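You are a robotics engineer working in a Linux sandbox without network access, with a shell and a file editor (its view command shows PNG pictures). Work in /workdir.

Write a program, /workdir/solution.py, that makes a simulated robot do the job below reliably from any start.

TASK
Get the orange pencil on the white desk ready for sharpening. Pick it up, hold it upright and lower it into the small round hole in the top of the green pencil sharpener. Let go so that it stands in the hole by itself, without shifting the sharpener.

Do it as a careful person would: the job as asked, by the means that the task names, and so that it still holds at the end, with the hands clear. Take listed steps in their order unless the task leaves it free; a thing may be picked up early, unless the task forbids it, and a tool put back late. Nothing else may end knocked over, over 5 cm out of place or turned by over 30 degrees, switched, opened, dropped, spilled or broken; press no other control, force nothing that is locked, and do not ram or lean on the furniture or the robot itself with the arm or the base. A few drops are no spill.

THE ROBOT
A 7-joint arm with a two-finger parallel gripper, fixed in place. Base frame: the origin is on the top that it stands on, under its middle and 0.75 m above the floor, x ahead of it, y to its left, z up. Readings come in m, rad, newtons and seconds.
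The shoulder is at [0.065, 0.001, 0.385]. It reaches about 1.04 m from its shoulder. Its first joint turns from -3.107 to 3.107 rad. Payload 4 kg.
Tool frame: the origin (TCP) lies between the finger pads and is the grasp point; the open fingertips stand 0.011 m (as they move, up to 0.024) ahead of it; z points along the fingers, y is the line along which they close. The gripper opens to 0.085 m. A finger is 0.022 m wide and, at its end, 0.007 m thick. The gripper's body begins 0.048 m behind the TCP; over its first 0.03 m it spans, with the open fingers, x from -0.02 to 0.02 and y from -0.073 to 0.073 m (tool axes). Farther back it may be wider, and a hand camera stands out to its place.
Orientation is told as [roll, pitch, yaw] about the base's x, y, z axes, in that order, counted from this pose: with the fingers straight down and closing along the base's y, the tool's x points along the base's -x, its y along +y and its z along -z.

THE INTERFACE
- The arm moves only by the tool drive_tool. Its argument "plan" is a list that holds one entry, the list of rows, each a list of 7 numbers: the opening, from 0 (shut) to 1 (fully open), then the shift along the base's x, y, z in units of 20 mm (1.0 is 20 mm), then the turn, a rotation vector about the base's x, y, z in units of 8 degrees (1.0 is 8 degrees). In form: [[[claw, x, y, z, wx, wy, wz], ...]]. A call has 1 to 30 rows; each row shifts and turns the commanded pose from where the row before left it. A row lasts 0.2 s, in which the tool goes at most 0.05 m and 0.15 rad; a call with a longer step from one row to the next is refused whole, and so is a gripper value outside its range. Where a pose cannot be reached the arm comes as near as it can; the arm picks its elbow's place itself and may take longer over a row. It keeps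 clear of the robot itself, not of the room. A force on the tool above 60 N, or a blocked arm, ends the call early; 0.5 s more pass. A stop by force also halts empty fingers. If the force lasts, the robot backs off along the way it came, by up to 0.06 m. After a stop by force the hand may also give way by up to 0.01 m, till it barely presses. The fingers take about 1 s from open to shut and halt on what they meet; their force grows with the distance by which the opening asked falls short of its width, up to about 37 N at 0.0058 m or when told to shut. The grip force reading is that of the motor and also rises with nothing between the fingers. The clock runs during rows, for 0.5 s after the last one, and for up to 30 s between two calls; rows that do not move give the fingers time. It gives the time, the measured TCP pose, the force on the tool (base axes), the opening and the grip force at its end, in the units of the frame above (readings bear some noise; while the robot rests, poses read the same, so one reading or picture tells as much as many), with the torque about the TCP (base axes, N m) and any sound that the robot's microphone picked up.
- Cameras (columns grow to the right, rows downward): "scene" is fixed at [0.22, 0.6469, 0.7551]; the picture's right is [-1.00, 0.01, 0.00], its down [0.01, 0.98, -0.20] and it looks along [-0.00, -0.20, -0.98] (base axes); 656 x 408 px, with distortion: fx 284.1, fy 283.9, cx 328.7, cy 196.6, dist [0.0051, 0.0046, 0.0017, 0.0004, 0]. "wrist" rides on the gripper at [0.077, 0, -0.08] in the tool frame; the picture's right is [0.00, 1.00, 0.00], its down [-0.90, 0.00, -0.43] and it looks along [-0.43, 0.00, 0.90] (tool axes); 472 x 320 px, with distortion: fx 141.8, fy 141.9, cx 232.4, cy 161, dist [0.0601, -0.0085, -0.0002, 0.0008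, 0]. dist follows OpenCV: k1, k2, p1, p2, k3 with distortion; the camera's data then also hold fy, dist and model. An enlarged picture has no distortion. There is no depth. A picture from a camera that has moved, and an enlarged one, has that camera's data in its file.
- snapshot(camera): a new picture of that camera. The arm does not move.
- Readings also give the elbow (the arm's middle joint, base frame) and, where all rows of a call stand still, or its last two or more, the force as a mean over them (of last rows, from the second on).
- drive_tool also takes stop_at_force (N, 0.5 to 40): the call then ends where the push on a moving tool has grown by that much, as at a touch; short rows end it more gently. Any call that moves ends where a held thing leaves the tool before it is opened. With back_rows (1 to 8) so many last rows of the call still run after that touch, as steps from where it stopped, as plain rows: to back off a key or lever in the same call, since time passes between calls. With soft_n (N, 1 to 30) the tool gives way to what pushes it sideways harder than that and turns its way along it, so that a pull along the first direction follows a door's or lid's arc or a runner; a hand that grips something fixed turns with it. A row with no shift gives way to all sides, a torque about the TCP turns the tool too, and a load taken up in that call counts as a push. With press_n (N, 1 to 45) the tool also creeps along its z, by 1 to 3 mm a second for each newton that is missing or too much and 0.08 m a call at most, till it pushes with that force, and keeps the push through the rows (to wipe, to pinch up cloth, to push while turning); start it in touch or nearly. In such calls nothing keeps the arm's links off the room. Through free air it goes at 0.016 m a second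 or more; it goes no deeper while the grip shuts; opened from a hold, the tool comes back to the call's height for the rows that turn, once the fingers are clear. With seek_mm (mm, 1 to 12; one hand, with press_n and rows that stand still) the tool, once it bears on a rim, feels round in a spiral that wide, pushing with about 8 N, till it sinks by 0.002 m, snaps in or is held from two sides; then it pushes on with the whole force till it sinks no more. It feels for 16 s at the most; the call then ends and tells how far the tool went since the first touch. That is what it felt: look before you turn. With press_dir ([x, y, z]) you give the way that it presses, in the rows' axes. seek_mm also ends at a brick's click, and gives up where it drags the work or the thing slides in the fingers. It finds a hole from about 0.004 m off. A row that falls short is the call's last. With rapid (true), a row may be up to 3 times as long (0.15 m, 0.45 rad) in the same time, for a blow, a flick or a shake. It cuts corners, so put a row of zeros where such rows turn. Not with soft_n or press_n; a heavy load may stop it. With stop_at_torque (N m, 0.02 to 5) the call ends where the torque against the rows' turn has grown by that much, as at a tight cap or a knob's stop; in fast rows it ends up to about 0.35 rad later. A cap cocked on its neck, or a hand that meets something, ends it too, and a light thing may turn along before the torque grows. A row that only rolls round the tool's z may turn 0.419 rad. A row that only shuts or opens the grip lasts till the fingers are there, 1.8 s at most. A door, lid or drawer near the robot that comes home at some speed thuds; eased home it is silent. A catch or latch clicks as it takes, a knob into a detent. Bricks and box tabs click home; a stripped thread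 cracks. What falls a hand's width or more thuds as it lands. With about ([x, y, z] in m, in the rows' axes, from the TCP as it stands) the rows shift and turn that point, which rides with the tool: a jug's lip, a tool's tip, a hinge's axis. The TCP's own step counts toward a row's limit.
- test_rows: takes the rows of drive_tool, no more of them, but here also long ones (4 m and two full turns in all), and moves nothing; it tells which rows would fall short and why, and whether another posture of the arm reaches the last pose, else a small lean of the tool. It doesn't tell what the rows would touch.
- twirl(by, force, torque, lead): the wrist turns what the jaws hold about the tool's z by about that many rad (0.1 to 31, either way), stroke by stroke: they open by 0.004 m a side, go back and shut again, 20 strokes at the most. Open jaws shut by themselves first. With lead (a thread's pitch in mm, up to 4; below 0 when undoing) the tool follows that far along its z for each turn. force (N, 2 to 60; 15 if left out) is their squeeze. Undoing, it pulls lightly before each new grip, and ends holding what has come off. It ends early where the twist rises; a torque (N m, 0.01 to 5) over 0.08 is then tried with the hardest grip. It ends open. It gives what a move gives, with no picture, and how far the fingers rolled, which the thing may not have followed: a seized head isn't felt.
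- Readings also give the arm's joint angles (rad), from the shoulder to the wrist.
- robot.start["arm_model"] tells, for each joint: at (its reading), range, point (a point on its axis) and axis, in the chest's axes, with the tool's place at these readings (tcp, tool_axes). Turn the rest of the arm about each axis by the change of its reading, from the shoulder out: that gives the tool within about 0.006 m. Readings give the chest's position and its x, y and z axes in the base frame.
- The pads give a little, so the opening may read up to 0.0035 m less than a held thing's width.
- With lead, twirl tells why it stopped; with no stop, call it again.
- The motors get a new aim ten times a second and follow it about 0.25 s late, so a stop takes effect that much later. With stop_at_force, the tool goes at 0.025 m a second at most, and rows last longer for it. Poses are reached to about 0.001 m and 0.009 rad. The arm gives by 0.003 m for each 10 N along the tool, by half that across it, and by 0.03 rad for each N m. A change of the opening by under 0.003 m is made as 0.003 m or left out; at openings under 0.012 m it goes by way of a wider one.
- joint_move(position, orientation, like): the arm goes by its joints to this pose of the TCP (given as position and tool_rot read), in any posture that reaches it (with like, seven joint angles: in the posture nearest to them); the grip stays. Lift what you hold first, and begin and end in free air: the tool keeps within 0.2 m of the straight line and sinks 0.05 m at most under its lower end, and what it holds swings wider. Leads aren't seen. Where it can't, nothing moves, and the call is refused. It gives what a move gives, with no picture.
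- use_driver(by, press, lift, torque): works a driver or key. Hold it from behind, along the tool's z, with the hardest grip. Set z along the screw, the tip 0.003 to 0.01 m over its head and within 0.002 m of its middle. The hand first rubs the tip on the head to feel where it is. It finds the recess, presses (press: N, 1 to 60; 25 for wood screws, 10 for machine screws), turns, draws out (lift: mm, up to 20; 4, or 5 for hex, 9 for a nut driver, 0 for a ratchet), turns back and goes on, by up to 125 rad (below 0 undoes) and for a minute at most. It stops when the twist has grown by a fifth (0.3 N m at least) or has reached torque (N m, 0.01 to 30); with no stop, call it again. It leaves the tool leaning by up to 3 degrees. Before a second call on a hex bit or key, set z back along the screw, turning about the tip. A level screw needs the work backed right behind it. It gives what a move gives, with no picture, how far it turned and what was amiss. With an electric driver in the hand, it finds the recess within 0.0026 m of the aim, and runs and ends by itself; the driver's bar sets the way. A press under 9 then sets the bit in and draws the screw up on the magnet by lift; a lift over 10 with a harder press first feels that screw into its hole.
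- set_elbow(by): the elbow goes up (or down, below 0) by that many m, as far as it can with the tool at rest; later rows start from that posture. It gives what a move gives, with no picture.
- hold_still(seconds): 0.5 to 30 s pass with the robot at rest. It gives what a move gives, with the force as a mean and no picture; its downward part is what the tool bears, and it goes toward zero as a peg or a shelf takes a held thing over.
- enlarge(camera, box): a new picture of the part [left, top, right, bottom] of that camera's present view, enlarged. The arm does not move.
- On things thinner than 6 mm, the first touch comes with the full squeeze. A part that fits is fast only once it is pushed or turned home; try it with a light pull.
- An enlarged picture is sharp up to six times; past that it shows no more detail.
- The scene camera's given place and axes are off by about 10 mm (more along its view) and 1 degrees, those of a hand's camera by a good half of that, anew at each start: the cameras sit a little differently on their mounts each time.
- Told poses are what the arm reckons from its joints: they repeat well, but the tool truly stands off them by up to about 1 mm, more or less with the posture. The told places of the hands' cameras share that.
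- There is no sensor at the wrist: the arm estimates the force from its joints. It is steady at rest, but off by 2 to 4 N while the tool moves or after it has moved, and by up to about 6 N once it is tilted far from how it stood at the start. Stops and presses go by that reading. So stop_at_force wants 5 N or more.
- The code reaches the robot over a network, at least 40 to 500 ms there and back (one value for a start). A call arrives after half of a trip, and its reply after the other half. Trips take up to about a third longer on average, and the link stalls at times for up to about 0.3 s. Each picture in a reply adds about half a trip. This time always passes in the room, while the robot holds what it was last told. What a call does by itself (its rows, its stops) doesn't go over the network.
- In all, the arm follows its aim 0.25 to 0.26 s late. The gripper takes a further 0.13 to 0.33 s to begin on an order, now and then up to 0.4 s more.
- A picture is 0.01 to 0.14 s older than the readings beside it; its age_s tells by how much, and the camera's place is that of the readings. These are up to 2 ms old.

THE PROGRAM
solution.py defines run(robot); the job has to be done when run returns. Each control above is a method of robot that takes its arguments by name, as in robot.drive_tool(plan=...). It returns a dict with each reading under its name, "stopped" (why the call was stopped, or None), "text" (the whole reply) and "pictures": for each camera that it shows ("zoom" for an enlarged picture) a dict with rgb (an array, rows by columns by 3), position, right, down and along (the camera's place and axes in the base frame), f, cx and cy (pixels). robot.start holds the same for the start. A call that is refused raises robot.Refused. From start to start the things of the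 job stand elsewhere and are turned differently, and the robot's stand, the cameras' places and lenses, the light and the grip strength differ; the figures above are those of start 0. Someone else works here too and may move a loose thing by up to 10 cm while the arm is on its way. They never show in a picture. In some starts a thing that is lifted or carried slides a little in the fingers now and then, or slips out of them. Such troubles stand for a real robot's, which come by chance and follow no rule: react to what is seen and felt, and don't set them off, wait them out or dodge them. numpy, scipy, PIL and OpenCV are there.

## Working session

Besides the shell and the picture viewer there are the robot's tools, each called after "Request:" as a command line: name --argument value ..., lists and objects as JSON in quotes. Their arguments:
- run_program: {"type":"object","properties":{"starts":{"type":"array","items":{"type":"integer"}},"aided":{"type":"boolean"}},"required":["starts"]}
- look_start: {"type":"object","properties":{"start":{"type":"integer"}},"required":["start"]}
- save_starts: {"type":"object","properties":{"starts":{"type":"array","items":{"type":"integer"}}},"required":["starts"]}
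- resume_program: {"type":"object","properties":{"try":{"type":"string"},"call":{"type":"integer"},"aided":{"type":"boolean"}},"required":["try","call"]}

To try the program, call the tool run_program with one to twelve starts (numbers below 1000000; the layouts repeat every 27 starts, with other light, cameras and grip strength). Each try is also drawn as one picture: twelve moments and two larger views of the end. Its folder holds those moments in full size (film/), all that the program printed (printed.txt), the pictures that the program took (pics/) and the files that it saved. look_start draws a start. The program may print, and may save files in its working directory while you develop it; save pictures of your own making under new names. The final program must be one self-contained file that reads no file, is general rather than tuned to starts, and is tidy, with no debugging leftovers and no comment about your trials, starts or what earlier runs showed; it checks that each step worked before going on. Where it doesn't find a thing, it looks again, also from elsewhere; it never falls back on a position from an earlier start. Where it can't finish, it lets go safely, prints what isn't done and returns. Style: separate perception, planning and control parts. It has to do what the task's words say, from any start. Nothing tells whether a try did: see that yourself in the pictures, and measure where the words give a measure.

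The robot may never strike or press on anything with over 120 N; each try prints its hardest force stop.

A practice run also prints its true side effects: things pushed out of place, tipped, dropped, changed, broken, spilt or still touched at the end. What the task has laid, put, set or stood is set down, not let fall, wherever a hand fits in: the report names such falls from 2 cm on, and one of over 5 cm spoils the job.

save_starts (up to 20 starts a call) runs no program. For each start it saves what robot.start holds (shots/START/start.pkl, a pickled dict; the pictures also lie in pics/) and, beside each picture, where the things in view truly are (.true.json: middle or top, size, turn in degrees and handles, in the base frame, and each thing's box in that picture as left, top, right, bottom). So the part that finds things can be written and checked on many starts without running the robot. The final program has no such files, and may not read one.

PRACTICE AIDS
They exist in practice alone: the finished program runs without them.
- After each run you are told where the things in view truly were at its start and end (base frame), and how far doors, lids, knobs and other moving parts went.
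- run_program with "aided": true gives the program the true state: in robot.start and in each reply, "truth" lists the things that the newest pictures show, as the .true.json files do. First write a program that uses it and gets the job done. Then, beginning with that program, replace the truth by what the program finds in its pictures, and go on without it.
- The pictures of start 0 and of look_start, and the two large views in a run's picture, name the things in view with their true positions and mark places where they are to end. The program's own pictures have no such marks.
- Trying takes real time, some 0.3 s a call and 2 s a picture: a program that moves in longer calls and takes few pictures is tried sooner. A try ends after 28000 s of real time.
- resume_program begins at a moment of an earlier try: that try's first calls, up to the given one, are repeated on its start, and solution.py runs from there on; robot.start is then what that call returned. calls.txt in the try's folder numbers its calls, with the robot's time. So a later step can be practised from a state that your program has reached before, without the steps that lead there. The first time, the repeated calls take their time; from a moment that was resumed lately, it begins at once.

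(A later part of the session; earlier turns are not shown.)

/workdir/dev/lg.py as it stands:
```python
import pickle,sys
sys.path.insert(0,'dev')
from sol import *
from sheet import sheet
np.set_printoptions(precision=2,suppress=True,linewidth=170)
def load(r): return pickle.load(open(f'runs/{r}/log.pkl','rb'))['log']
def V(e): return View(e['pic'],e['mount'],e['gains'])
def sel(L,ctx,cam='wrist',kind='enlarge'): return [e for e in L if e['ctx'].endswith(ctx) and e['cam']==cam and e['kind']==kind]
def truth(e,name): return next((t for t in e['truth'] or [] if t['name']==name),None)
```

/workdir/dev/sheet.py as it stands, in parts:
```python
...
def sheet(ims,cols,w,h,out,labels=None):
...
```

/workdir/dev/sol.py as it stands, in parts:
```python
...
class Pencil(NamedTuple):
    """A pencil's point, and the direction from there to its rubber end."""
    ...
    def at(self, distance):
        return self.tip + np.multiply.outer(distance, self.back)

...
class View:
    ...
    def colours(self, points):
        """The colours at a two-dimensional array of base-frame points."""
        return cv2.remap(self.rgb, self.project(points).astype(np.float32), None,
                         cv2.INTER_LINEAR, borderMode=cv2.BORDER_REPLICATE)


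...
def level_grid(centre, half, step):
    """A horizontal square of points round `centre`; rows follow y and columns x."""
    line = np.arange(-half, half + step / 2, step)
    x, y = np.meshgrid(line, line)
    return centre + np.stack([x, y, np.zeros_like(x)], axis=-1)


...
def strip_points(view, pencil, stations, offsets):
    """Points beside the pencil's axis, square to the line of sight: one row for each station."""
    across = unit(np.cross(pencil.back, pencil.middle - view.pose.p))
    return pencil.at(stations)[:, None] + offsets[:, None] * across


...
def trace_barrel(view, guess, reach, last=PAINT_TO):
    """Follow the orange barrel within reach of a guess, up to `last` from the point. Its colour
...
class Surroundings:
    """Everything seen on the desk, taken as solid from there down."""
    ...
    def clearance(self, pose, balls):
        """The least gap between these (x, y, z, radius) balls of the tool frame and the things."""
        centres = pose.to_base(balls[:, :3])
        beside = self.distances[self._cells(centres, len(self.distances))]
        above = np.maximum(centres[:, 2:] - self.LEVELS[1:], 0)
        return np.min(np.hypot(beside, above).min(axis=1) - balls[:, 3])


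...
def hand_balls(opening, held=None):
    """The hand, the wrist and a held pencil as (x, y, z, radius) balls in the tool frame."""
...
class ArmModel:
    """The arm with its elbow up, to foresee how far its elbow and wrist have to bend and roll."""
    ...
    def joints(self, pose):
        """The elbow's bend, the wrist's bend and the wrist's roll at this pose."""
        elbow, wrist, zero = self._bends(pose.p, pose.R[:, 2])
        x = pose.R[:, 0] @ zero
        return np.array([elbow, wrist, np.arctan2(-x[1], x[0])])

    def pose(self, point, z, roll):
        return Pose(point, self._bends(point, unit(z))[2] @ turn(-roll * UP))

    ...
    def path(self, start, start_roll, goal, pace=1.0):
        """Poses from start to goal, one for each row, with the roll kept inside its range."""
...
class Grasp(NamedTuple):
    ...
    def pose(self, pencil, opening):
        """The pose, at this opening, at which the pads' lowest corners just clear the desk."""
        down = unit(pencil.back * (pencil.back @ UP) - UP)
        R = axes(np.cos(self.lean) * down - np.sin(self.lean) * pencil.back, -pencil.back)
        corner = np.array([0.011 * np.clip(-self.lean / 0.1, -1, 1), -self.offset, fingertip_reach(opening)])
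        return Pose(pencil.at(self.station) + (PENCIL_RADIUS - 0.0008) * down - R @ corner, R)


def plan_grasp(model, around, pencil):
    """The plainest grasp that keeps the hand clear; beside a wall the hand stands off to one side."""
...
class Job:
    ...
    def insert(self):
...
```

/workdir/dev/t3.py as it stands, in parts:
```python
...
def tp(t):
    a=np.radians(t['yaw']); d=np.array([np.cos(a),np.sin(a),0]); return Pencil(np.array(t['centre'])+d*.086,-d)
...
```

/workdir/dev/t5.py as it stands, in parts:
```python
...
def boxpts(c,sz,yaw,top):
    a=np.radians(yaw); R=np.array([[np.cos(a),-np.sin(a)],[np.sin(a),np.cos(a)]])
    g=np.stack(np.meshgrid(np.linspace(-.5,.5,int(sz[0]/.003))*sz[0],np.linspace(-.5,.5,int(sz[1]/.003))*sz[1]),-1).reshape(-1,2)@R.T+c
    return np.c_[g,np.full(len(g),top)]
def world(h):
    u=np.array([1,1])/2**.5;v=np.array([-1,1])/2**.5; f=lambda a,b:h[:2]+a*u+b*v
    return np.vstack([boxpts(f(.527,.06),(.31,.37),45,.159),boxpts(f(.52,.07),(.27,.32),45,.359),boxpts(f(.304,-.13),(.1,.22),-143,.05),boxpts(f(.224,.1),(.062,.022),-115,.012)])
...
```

View /workdir/dev/o.png

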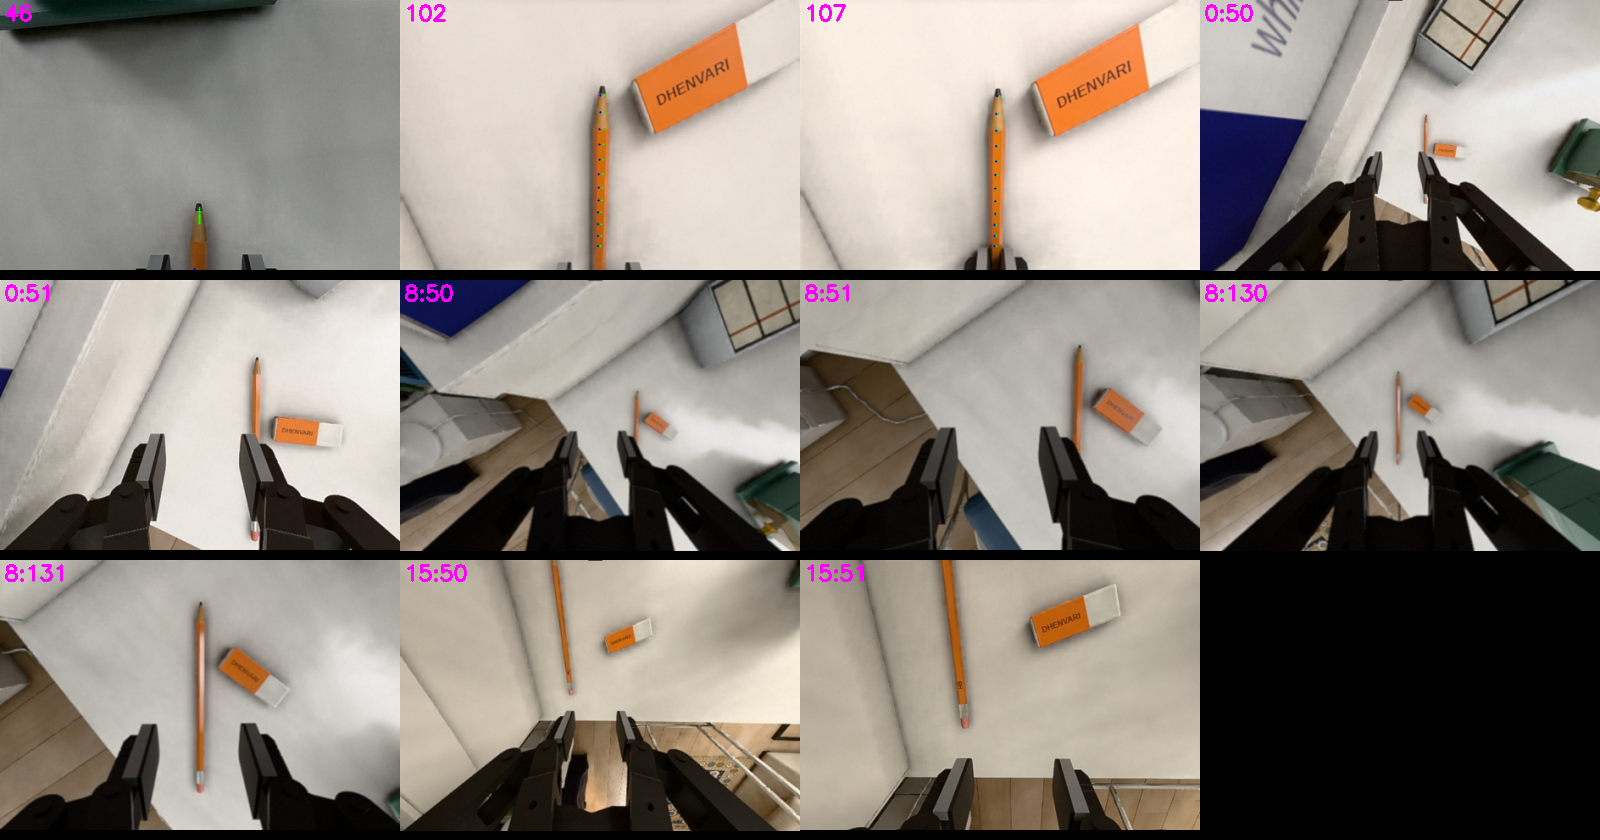

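```bash
cd /workdir && f(){ grep -a -B$3 "^  #$2 " runs/006_start$1/printed.txt | grep -a '^  #\|plan_' | sed 's/ model.*\]//' | cut -c1-170; echo; }; f 0 57 12; f 3 158 8; f 8 233 4; f 12 330 3; f 15 187 3; python - <<'EOF'
import sys; sys.path.insert(0,'dev')
from sheet import sheet
import glob,numpy as np
from PIL import Image
fs=sorted(glob.glob('runs/006_start0/film/*')); print(fs)
sheet([np.array(Image.open(f).convert('RGB')) for f in fs[1:5]],2,656,410,'dev/o.png')
EOF
```

```text
  #37 ['approach'] rows 1 t 40.5 p [356.9 620.6 127.1] F [-0.3, 0.0, -0.6] w 0.0400/0 q [1.58, 1.34, 1.04, 0.78, -0.65, 1.28, -1.33]  
  #42 ['approach'] rows 1 t 42.5 p [356.8 620.8 127.5] F [-0.3, 0.0, -0.6] w 0.0281/0 q [1.58, 1.34, 1.04, 0.78, -0.65, 1.28, -1.33]  
  #43 ['approach'] rows 4 t 43.9 p [360.1 621.3  87.7] F [0.0, 0.0, 0.3] w 0.0281/0 q [1.57, 1.4, 1.02, 0.77, -0.65, 1.23, -1.35]  
  #44 ['approach'] rows 10 t 46.5 p [359.7 621.2  42.4] F [0.9, -0.6, 1.2] w 0.0281/0 q [1.57, 1.47, 1.02, 0.75, -0.69, 1.19, -1.37]  
  #47 ['approach'] rows 6 t 48.6 p [359.7 621.  128.4] F [0.8, -0.3, -0.4] w 0.0281/0 q [1.58, 1.34, 1.03, 0.77, -0.63, 1.28, -1.33]  
* plan_grasp st 0.100 lean 22 w 0.028 off 0.000 gap 0.0090
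  #48 ['approach'] rows 2 t 49.8 p [349.5 624.6 128.2] F [0.4, 0.3, 0.4] w 0.0281/0 q [1.59, 1.35, 1.06, 0.76, -0.66, 1.3, -1.34]  
  #49 ['approach'] rows 1 t 51.0 p [350.  624.1 127.7] F [0.1, -0.1, -0.2] w 0.0400/0 q [1.59, 1.35, 1.06, 0.76, -0.66, 1.3, -1.34]  
  #56 ['back_off'] rows 10 t 55.1 p [350.5 624.1 227.6] F [0.0, 0.6, -1.3] w 0.0400/0 q [1.57, 1.22, 1.07, 0.68, -0.59, 1.46, -1.33]  
  #57 ['survey'] rows 28 t 59.0 p [277.3 507.5 307.2] F [0.0, 0.0, -0.5] w 0.0400/0 q [1.78, 0.57, 0.76, 1.62, -0.25, 0.81, 0.45] stopped in row 17: the arm was blocked (

  #146 ['approach'] rows 1 t 178.7 p [434.6 607.3 124.4] F [-0.5, 0.4, -0.8] w 0.0400/0 q [0.92, 1.35, -0.55, 0.45, 0.54, 1.41, 2.87]  
  #151 ['approach'] rows 1 t 181.4 p [434.6 607.4 124.4] F [-0.3, 0.5, -0.8] w 0.0200/0 q [0.92, 1.35, -0.55, 0.45, 0.54, 1.41, 2.87]  
  #152 ['approach'] rows 4 t 182.9 p [432.8 606.   84.9] F [0.4, 1.6, -1.5] w 0.0200/0 q [0.91, 1.39, -0.54, 0.48, 0.54, 1.34, 2.85]  
  #153 ['approach'] rows 10 t 185.6 p [432.9 605.6  39.4] F [-0.2, -0.7, -1.0] w 0.0200/0 q [0.92, 1.45, -0.53, 0.48, 0.55, 1.28, 2.86]  
  #156 ['approach'] rows 4 t 187.6 p [432.1 604.5  29.3] F [-1.7, 1.3, 0.7] w 0.0200/0 q [0.91, 1.46, -0.52, 0.51, 0.56, 1.24, 2.84]  
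  #157 ['approach'] rows 4 t 189.1 p [432.5 605.4  29.2] F [-2.2, 0.4, 5.3] w 0.0200/1 q [0.92, 1.46, -0.52, 0.5, 0.56, 1.25, 2.84]  
  #158 ['pick'] rows 1 t 191.0 p [432.7 606.4  30.7] F [0.5, -0.5, 0.3] w 0.0000/21 q [0.92, 1.46, -0.53, 0.49, 0.55, 1.25, 2.86] stopped in row 1: the held thing left th

  #229 ['pick'] rows 1 t 243.0 p [285.3 643.5  28.5] F [-0.8, -1.3, 0.8] w 0.0069/40 q [1.58, 1.29, 0.59, 1.03, -0.43, 0.83, -0.93]  
  #232 ['pick'] rows 5 t 244.8 p [285.6 643.5  57.4] F [0.3, -1.5, -1.7] w 0.0069/40 q [1.58, 1.24, 0.6, 1.04, -0.42, 0.86, -0.93]  
* plan_side az-45 -74 scene az-45 45
  #233 ['hover'] rows 30 t 251.5 p [251.6 397.3 266.4] F [-0.4, 0.0, 1.7] w 0.0069/39 q [0.7, 0.88, 0.27, 1.67, -1.03, 1.61, -0.41]  

  #325 ['back_off'] rows 10 t 363.3 p [396.5 592.4 228.3] F [-0.9, 0.3, -1.8] w 0.0279/0 q [0.9, 1.14, -0.6, 0.63, 0.54, 1.47, 3.0]  
  #326 ['survey'] rows 16 t 367.3 p [189.6 420.  373.4] F [1.3, -0.2, -2.0] w 0.0279/0 q [0.91, 0.09, -0.45, 2.01, 0.21, 0.61, 1.24]  
  #328 ['survey'] rows 4 t 369.1 p [266.7 444.5 399.7] F [-0.3, -0.3, -2.1] w 0.0279/0 q [0.77, 0.17, -0.41, 1.82, 0.12, 0.7, 1.48]  
  #330 ['survey'] rows 4 t 371.0 p [299.8 370.8 373.8] F [-0.7, 1.2, -2.6] w 0.0279/0 q [0.54, 0.09, -0.41, 2.0, -0.1, 0.6, 1.86]  

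* plan_grasp st 0.100 lean 7 w 0.020 off 0.000 gap 0.0083
  #187 ['approach'] rows 30 t 214.0 p [357.5 649.  129.7] F [0.7, 0.5, -1.7] w 0.0200/0 q [1.21, 1.4, 0.22, 0.23, -0.11, 1.57, -1.96]  

['runs/006_start0/film/00_0s.png', 'runs/006_start0/film/01_20s.png', 'runs/006_start0/film/02_47s.png', 'runs/006_start0/film/03_70s.png', 'runs/006_start0/film/04_100s.png', 'runs/006_start0/film/05_118s.png', 'runs/006_start0/film/06_149s.png', 'runs/006_start0/film/07_173s.png', 'runs/006_start0/film/08_215s.png', 'runs/006_start0/film/09_254s.png', 'runs/006_start0/film/10_295s.png', 'runs/006_start0/film/11_313s.png']
```

View /workdir/dev/o.png

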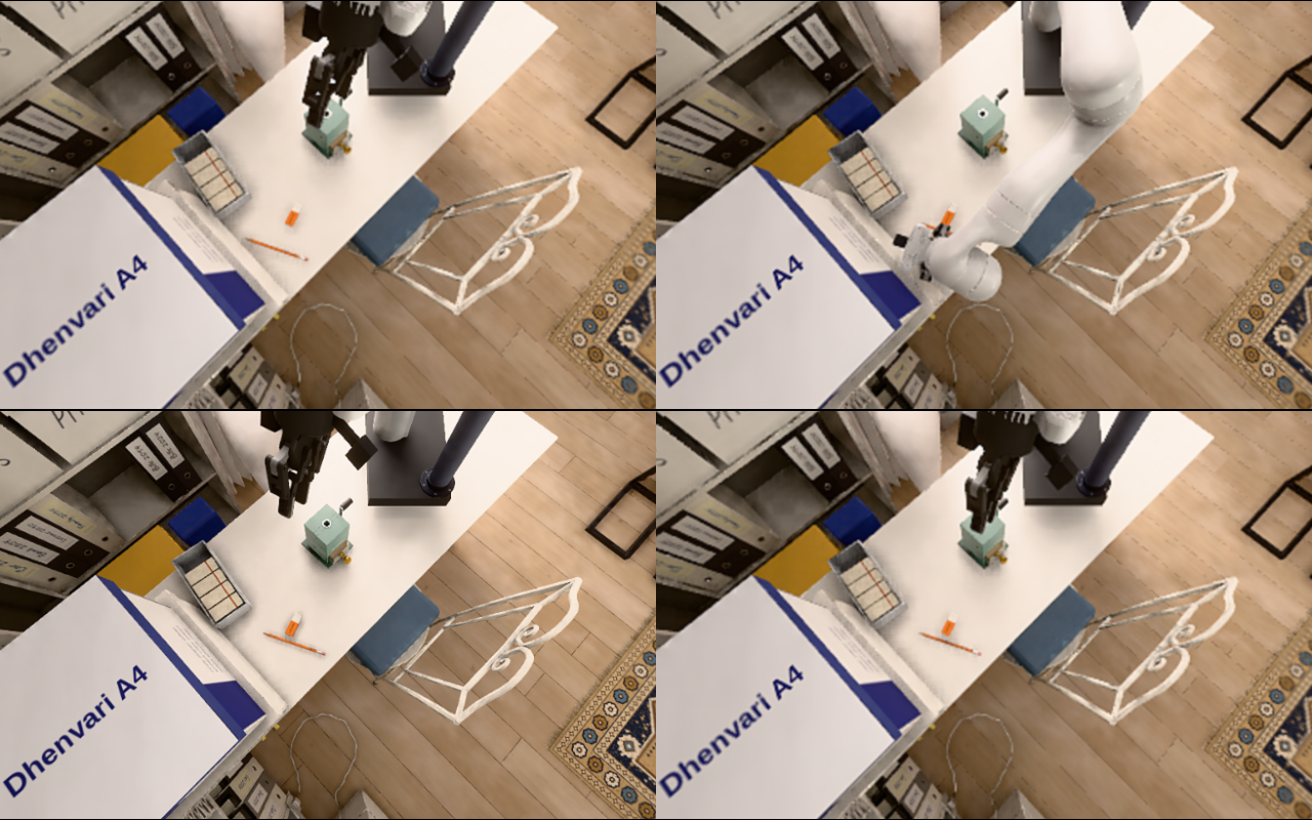

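```bash
cd /workdir; cat > dev/a8.py <<'EOF'
from lg import *
import sys
for r in sys.argv[1:]:
    last={}
    for e in load(r):
        for t in e['truth'] or []:
            if t['name'] in ('card tray','eraser','pencil sharpener','studded box','paper carton') or (t['name']=='pencil' and e['held'] is None):
                c=np.array(t['centre'])
                if t['name'] in last and np.linalg.norm(c-last[t['name']][0])>(.0016 if t['name']!='pencil' else .012): print(r,t['name'],'between',last[t['name']][1],e['n'],1000*(c-last[t['name']][0]),c,t['yaw'])
                last[t['name']]=(c,e['n'])
EOF
python dev/a8.py 006_start3 006_start0 006_start20 006_start15 006_start8 006_start1 006_start12 006_start11 006_start2 006_start6| cut -c1-130
python - <<'EOF'
import sys; sys.path.insert(0,'dev')
from lg import *
D=pickle.load(open('dev/ds.pkl','rb'))
import sol
d=[d for d in D if (d['run'],d['n'])==('006_start6',107)][0]
v=d['view']; t=trace_barrel(v,d['guess'],.008,d['last'])
print(v.colours(strip_points(v,d['guess'],np.arange(-.004,.024,.002),np.array([0.]))).round().reshape(-1,3).tolist(), v.gains)
EOF
```

```text
006_start3 card tray between 155 181 [-6.  6.  0.] [0.57 0.54 0.03] -144.0
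006_start0 pencil between 41 45 [-44. -41.   0.] [0.32 0.58 0.  ] -19.0
006_start0 eraser between 231 236 [-1. -2.  0.] [0.32 0.53 0.01] -115.0
006_start15 pencil between 41 45 [ 80. -32.   0.] [0.38 0.67 0.  ] -44.0
006_start15 pencil between 123 143 [-27. -20.   0.] [0.35 0.65 0.  ] -45.0
006_start15 pencil between 219 225 [-9. -8.  0.] [0.35 0.64 0.  ] -45.0
006_start15 pencil between 226 250 [-117. -275.  166.] [0.23 0.36 0.17] 80.0
006_start8 pencil between 41 45 [ -4. -72.   0.] [0.29 0.64 0.  ] 11.0
006_start1 pencil between 41 45 [41. 33.  0.] [0.44 0.53 0.  ] -140.0
006_start1 pencil between 81 105 [-138. -167.  166.] [0.3  0.36 0.17] 119.0
006_start11 pencil between 46 58 [ -9. -20.   0.] [0.3  0.66 0.  ] 154.0
006_start11 pencil between 59 65 [-14. -29.   0.] [0.28 0.63 0.  ] 133.0
006_start2 pencil between 153 176 [-20. -15.   0.] [0.4  0.42 0.  ] -43.0
006_start6 pencil between 47 67 [-31. -18.   0.] [0.34 0.67 0.  ] -55.0
006_start6 pencil between 68 75 [-14.  -2.  -1.] [0.33 0.67 0.  ] -52.0
006_start6 pencil between 107 123 [-15.  -4.   1.] [0.32 0.66 0.  ] 143.0
[[230.0, 230.0, 232.0], [94.0, 92.0, 93.0], [143.0, 116.0, 92.0], [203.0, 157.0, 104.0], [213.0, 167.0, 113.0], [212.0, 166.0, 114.0], [212.0, 166.0, 112.0], [211.0, 164.0, 110.0], [205.0, 158.0, 104.0], [212.0, 117.0, 14.0], [215.0, 119.0, 12.0], [215.0, 119.0, 13.0], [216.0, 119.0, 13.0], [214.0, 117.0, 11.0]] [0.95 1.   1.05]
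```

```bash
cd /workdir && grep -a -B22 '^  #158 ' runs/006_start3/printed.txt | grep -a '^\*' | cut -c1-200; cat > dev/a9.py <<'EOF'
from lg import *
ims=[];lab=[]
L=load('006_start3')
for e in L:
    if e['n'] in (147,154,155): ims.append(e['pic']['rgb']); lab.append(e['n'])
def top(r,c,half=.11):
    D=pickle.load(open(f'runs/{r}/log.pkl','rb')); P=D['points']; im=np.full((440,440,3),255,np.uint8)
    e=[e for e in D['log'] if e['ctx'].endswith('survey') and e['kind']=='snapshot' and e['cam']=='wrist'][-1]
    g=level_grid(np.array([*c,0.0]),half,half*2/439)[::-1]; im=np.clip(V(e).colours(g),0,255).astype(np.uint8).copy()
    for p in P:
        x,y=(p[:2]-c)/half*220; col=cv2.applyColorMap(np.uint8([[min(255,p[2]/.06*255)]]),cv2.COLORMAP_JET)[0,0][::-1]
        cv2.circle(im,(int(220+x),int(220-y)),2,tuple(int(k) for k in col),-1)
    return im
for r,c in (('006_start3',(.46,.61)),('006_start0',(.34,.56)),('006_start15',(.35,.64))): ims.append(top(r,np.array(c))); lab.append(r)
sheet(ims,3,472,440,'dev/o.png',lab)
EOF
python dev/a9.py
```

```text
* watch_sharpener False True
* find_pencil tip [382.2 544.9   3.7] mid [437.3 610.9   3.7] back [641.  767.6  -0. ]TRUE [0.44, 0.613, 0.004] yaw -130.0 tilt 54 z [-0.002, 0.009]
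* plan_grasp st 0.080 lean 0 w 0.020 off 0.000 gap 0.0099
* watch_sharpener False True
* approach tip [380.7 542.9   3.7] mid [435.7 609.    3.7] back [640.3 768.2  -0. ]TRUE [0.44, 0.613, 0.004] yaw -130.0 tilt 54 z [-0.002, 0.009]
```

View /workdir/dev/o.png

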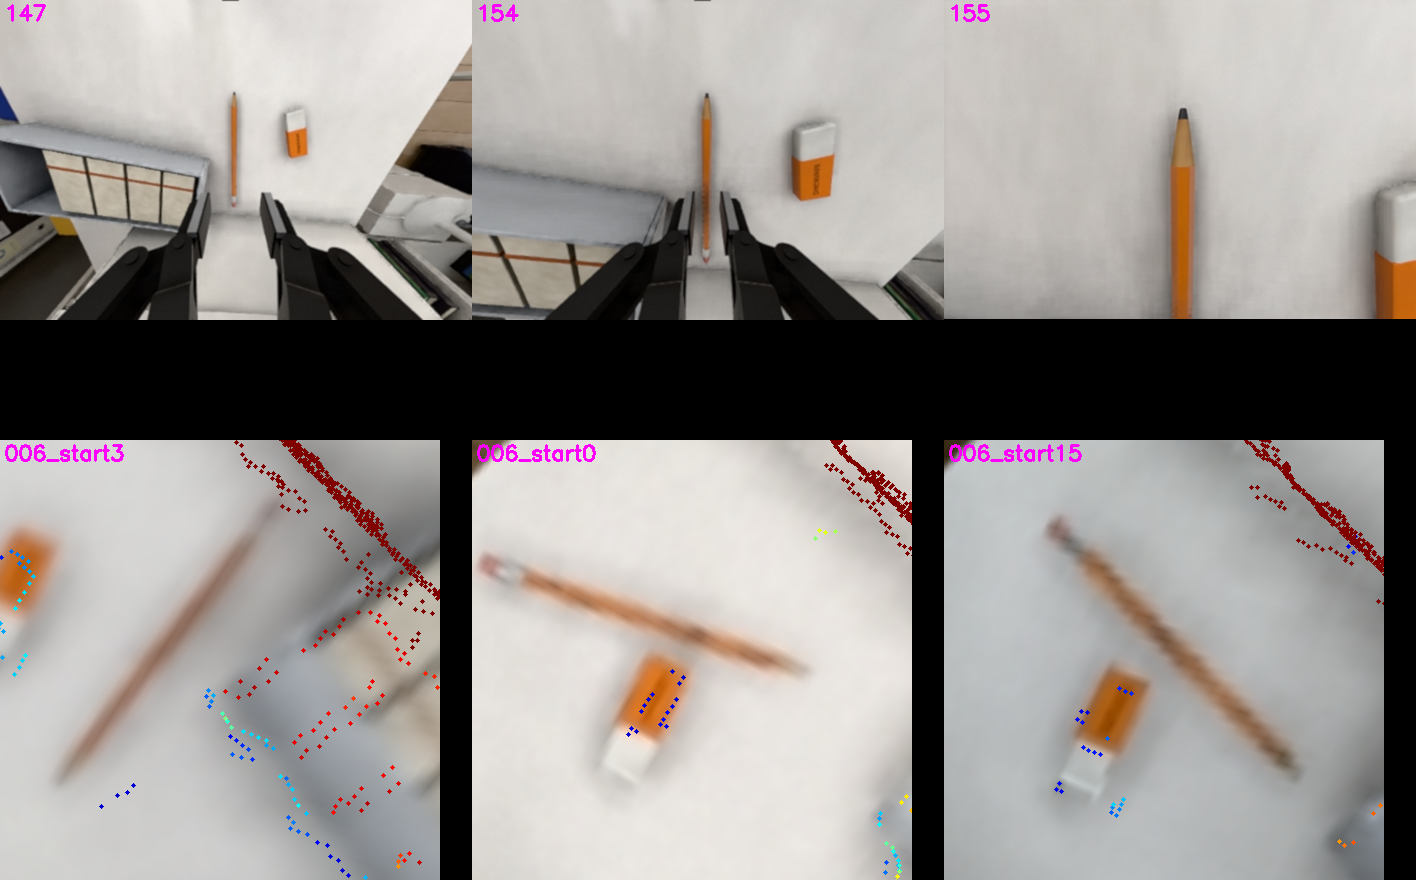

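```bash
cd /workdir; cat > dev/m1.py <<'EOF'
from t5 import *
import sol
from multiprocessing import Pool
u=np.array([1,1,0])/2**.5;v=np.array([-1,1,0])/2**.5
def cases(i,n=12):
    d=pickle.load(open(f'shots/{i}/start.pkl','rb')); h=np.array(tr(i)['sharpener hole']['top']); h[2]=.125; P=tp(tr(i)['pencil'])
    W=np.vstack([world(h),boxpts(h[:2],(.1,.11),45,.125)]); K=KDTree(W[:,:2]); rng=np.random.default_rng(i); out=[]
    while len(out)<n:
        a=rng.uniform(0,6.283); Q=Pencil(P.tip+rng.uniform(.05,.1)*np.array([np.cos(a),np.sin(a),0]),P.back); pts=Q.at(np.linspace(0,.172,30))
        if K.query(pts[:,:2])[0].min()>.009 and ((pts-h)@v).max()<.25: out.append(Q)
    return d,h,out
def job(i):
    d,h,Qs=cases(i); m=ArmModel(d); A=Surroundings(world(h),h); R=[]
    for Q in Qs:
        try: g=plan_grasp(m,A,Q)
        except Trouble: R.append((i,-.02,0,0,0,0,0,(Q.middle-h)@u,(Q.middle-h)@v,np.degrees(np.arctan2(-Q.back@v,-Q.back@u)))); continue
        po=g.pose(Q,g.opening); gap=min(A.clearance(g.pose(Q,w),hand_balls(w)) for w in (g.opening,g.opening/2,.0074))
        R.append((i,gap,m.joints(po)[0],g.station,np.degrees(g.lean),g.opening,np.degrees(getattr(g,'roll',0)),(Q.middle-h)@u,(Q.middle-h)@v,np.degrees(np.arctan2(-Q.back@v,-Q.back@u))))
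    return R
if __name__=='__main__':
    t=time.time(); R=np.array(sum(Pool(8).map(job,range(27)),[])); np.set_printoptions(precision=3)
    print(len(R),'gap<.004',(R[:,1]<.004).sum(),'gap<0',(R[:,1]<0).sum(),'elbow<.2',((R[:,2]<.2)&(R[:,1]>-.02)).sum(),'odd station',((R[:,3]<.06)|(R[:,3]>.125)).sum(),time.time()-t)
    print(R[(R[:,1]<.004)|(R[:,2]<.2)][:45])
EOF
nproc; python dev/m1.py
```

```text
2
324 gap<.004 53 gap<0 41 elbow<.2 11 odd station 11 18.40735936164856
[[   3.       0.003    0.426    0.07     0.       0.04     0.       0.267    0.074 -175.   ]
 [   4.      -0.02     0.       0.       0.       0.       0.       0.345    0.147   93.   ]
 [   4.      -0.008    0.529    0.09    15.       0.085    0.       0.35     0.07    93.   ]
 [   4.      -0.008    0.367    0.09    15.       0.085    0.       0.347    0.158   93.   ]
 [   4.      -0.008    0.324    0.09    15.       0.06     0.       0.34     0.15    93.   ]
 [   4.      -0.008    0.316    0.1     15.       0.06     0.       0.343    0.149   93.   ]
 [   4.      -0.008    0.302    0.1     15.       0.06     0.       0.342    0.156   93.   ]
 [   4.      -0.008    0.317    0.09    15.       0.06     0.       0.342    0.145   93.   ]
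 [   6.       0.003    0.553    0.08     0.       0.04     0.       0.314    0.1   -100.   ]
 [   6.      -0.003    0.393    0.08     7.       0.085    0.       0.334    0.104 -100.   ]
 [   6.       0.003    0.592    0.08     0.       0.06     0.       0.322    0.09  -100.   ]
 [   6.       0.003    0.591    0.08     0.       0.06     0.       0.322    0.09  -100.   ]
 [   9.      -0.008    0.392    0.09    15.       0.085    0.       0.345    0.112   95.   ]
 [   9.      -0.008    0.341    0.09    15.       0.085    0.       0.353    0.091   95.   ]
 [   9.      -0.02     0.       0.       0.       0.       0.       0.343    0.084   95.   ]
 [   9.      -0.008    0.415    0.09    15.       0.085    0.       0.351    0.078   95.   ]
 [   9.      -0.02     0.       0.       0.       0.       0.       0.348    0.156   95.   ]
 [   9.      -0.001    0.587    0.11    15.       0.085    0.       0.33     0.114   95.   ]
 [   9.      -0.001    0.362    0.07     7.       0.085    0.       0.332    0.115   95.   ]
 [   9.      -0.008    0.449    0.09    15.       0.085    0.       0.346    0.089   95.   ]
 [   9.      -0.008    0.306    0.09    22.       0.085    0.       0.342    0.164   95.   ]
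 [  10.      -0.02     0.       0.       0.       0.       0.       0.348    0.089   91.   ]
 [  10.      -0.008    0.759    0.09    15.       0.085    0.       0.357    0.108   91.   ]
 [  10.      -0.008    0.848    0.09    15.       0.085    0.       0.351    0.08    91.   ]
 [  10.       0.003    1.008    0.12    15.       0.085    0.       0.329    0.087   91.   ]
 [  10.      -0.008    0.816    0.09    15.       0.085    0.       0.356    0.082   91.   ]
 [  11.       0.003    0.834    0.08     0.       0.085    0.       0.33     0.1    109.   ]
 [  11.       0.       0.752    0.07     7.       0.06     0.       0.327    0.11   109.   ]
 [  12.      -0.001    0.992    0.07     7.       0.028    0.       0.213    0.074 -161.   ]
 [  13.       0.003    1.01     0.07     7.       0.04     0.       0.217   -0.108 -111.   ]
 [  15.      -0.008    0.       0.09    15.       0.085    0.       0.354    0.125  -90.   ]
 [  15.      -0.008    0.       0.09    15.       0.04     0.       0.338    0.15   -90.   ]
 [  15.      -0.008    0.       0.09    30.       0.06     0.       0.352    0.132  -90.   ]
 [  15.       0.003    0.352    0.11     7.       0.02     0.       0.271    0.114  -90.   ]
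 [  15.      -0.02     0.       0.       0.       0.       0.       0.36     0.156  -90.   ]
 [  15.      -0.008    0.       0.09    15.       0.06     0.       0.347    0.153  -90.   ]
 [  15.      -0.004    0.308    0.07     0.       0.085    0.       0.329    0.134  -90.   ]
 [  15.      -0.02     0.       0.       0.       0.       0.       0.339    0.14   -90.   ]
 [  16.      -0.008    0.       0.09    15.       0.085    0.       0.354    0.123  -93.   ]
 [  16.      -0.008    0.       0.09    15.       0.085    0.       0.351    0.103  -93.   ]
 [  16.      -0.005    0.373    0.08     0.       0.085    0.       0.337    0.076  -93.   ]
 [  16.      -0.02     0.       0.       0.       0.       0.       0.344    0.126  -93.   ]
 [  16.       0.005    0.       0.08     7.       0.085    0.       0.328    0.164  -93.   ]
 [  16.      -0.008    0.292    0.09     0.       0.085    0.       0.339    0.074  -93.   ]
 [  16.      -0.008    0.       0.09    30.       0.06     0.       0.348    0.122  -93.   ]]
```

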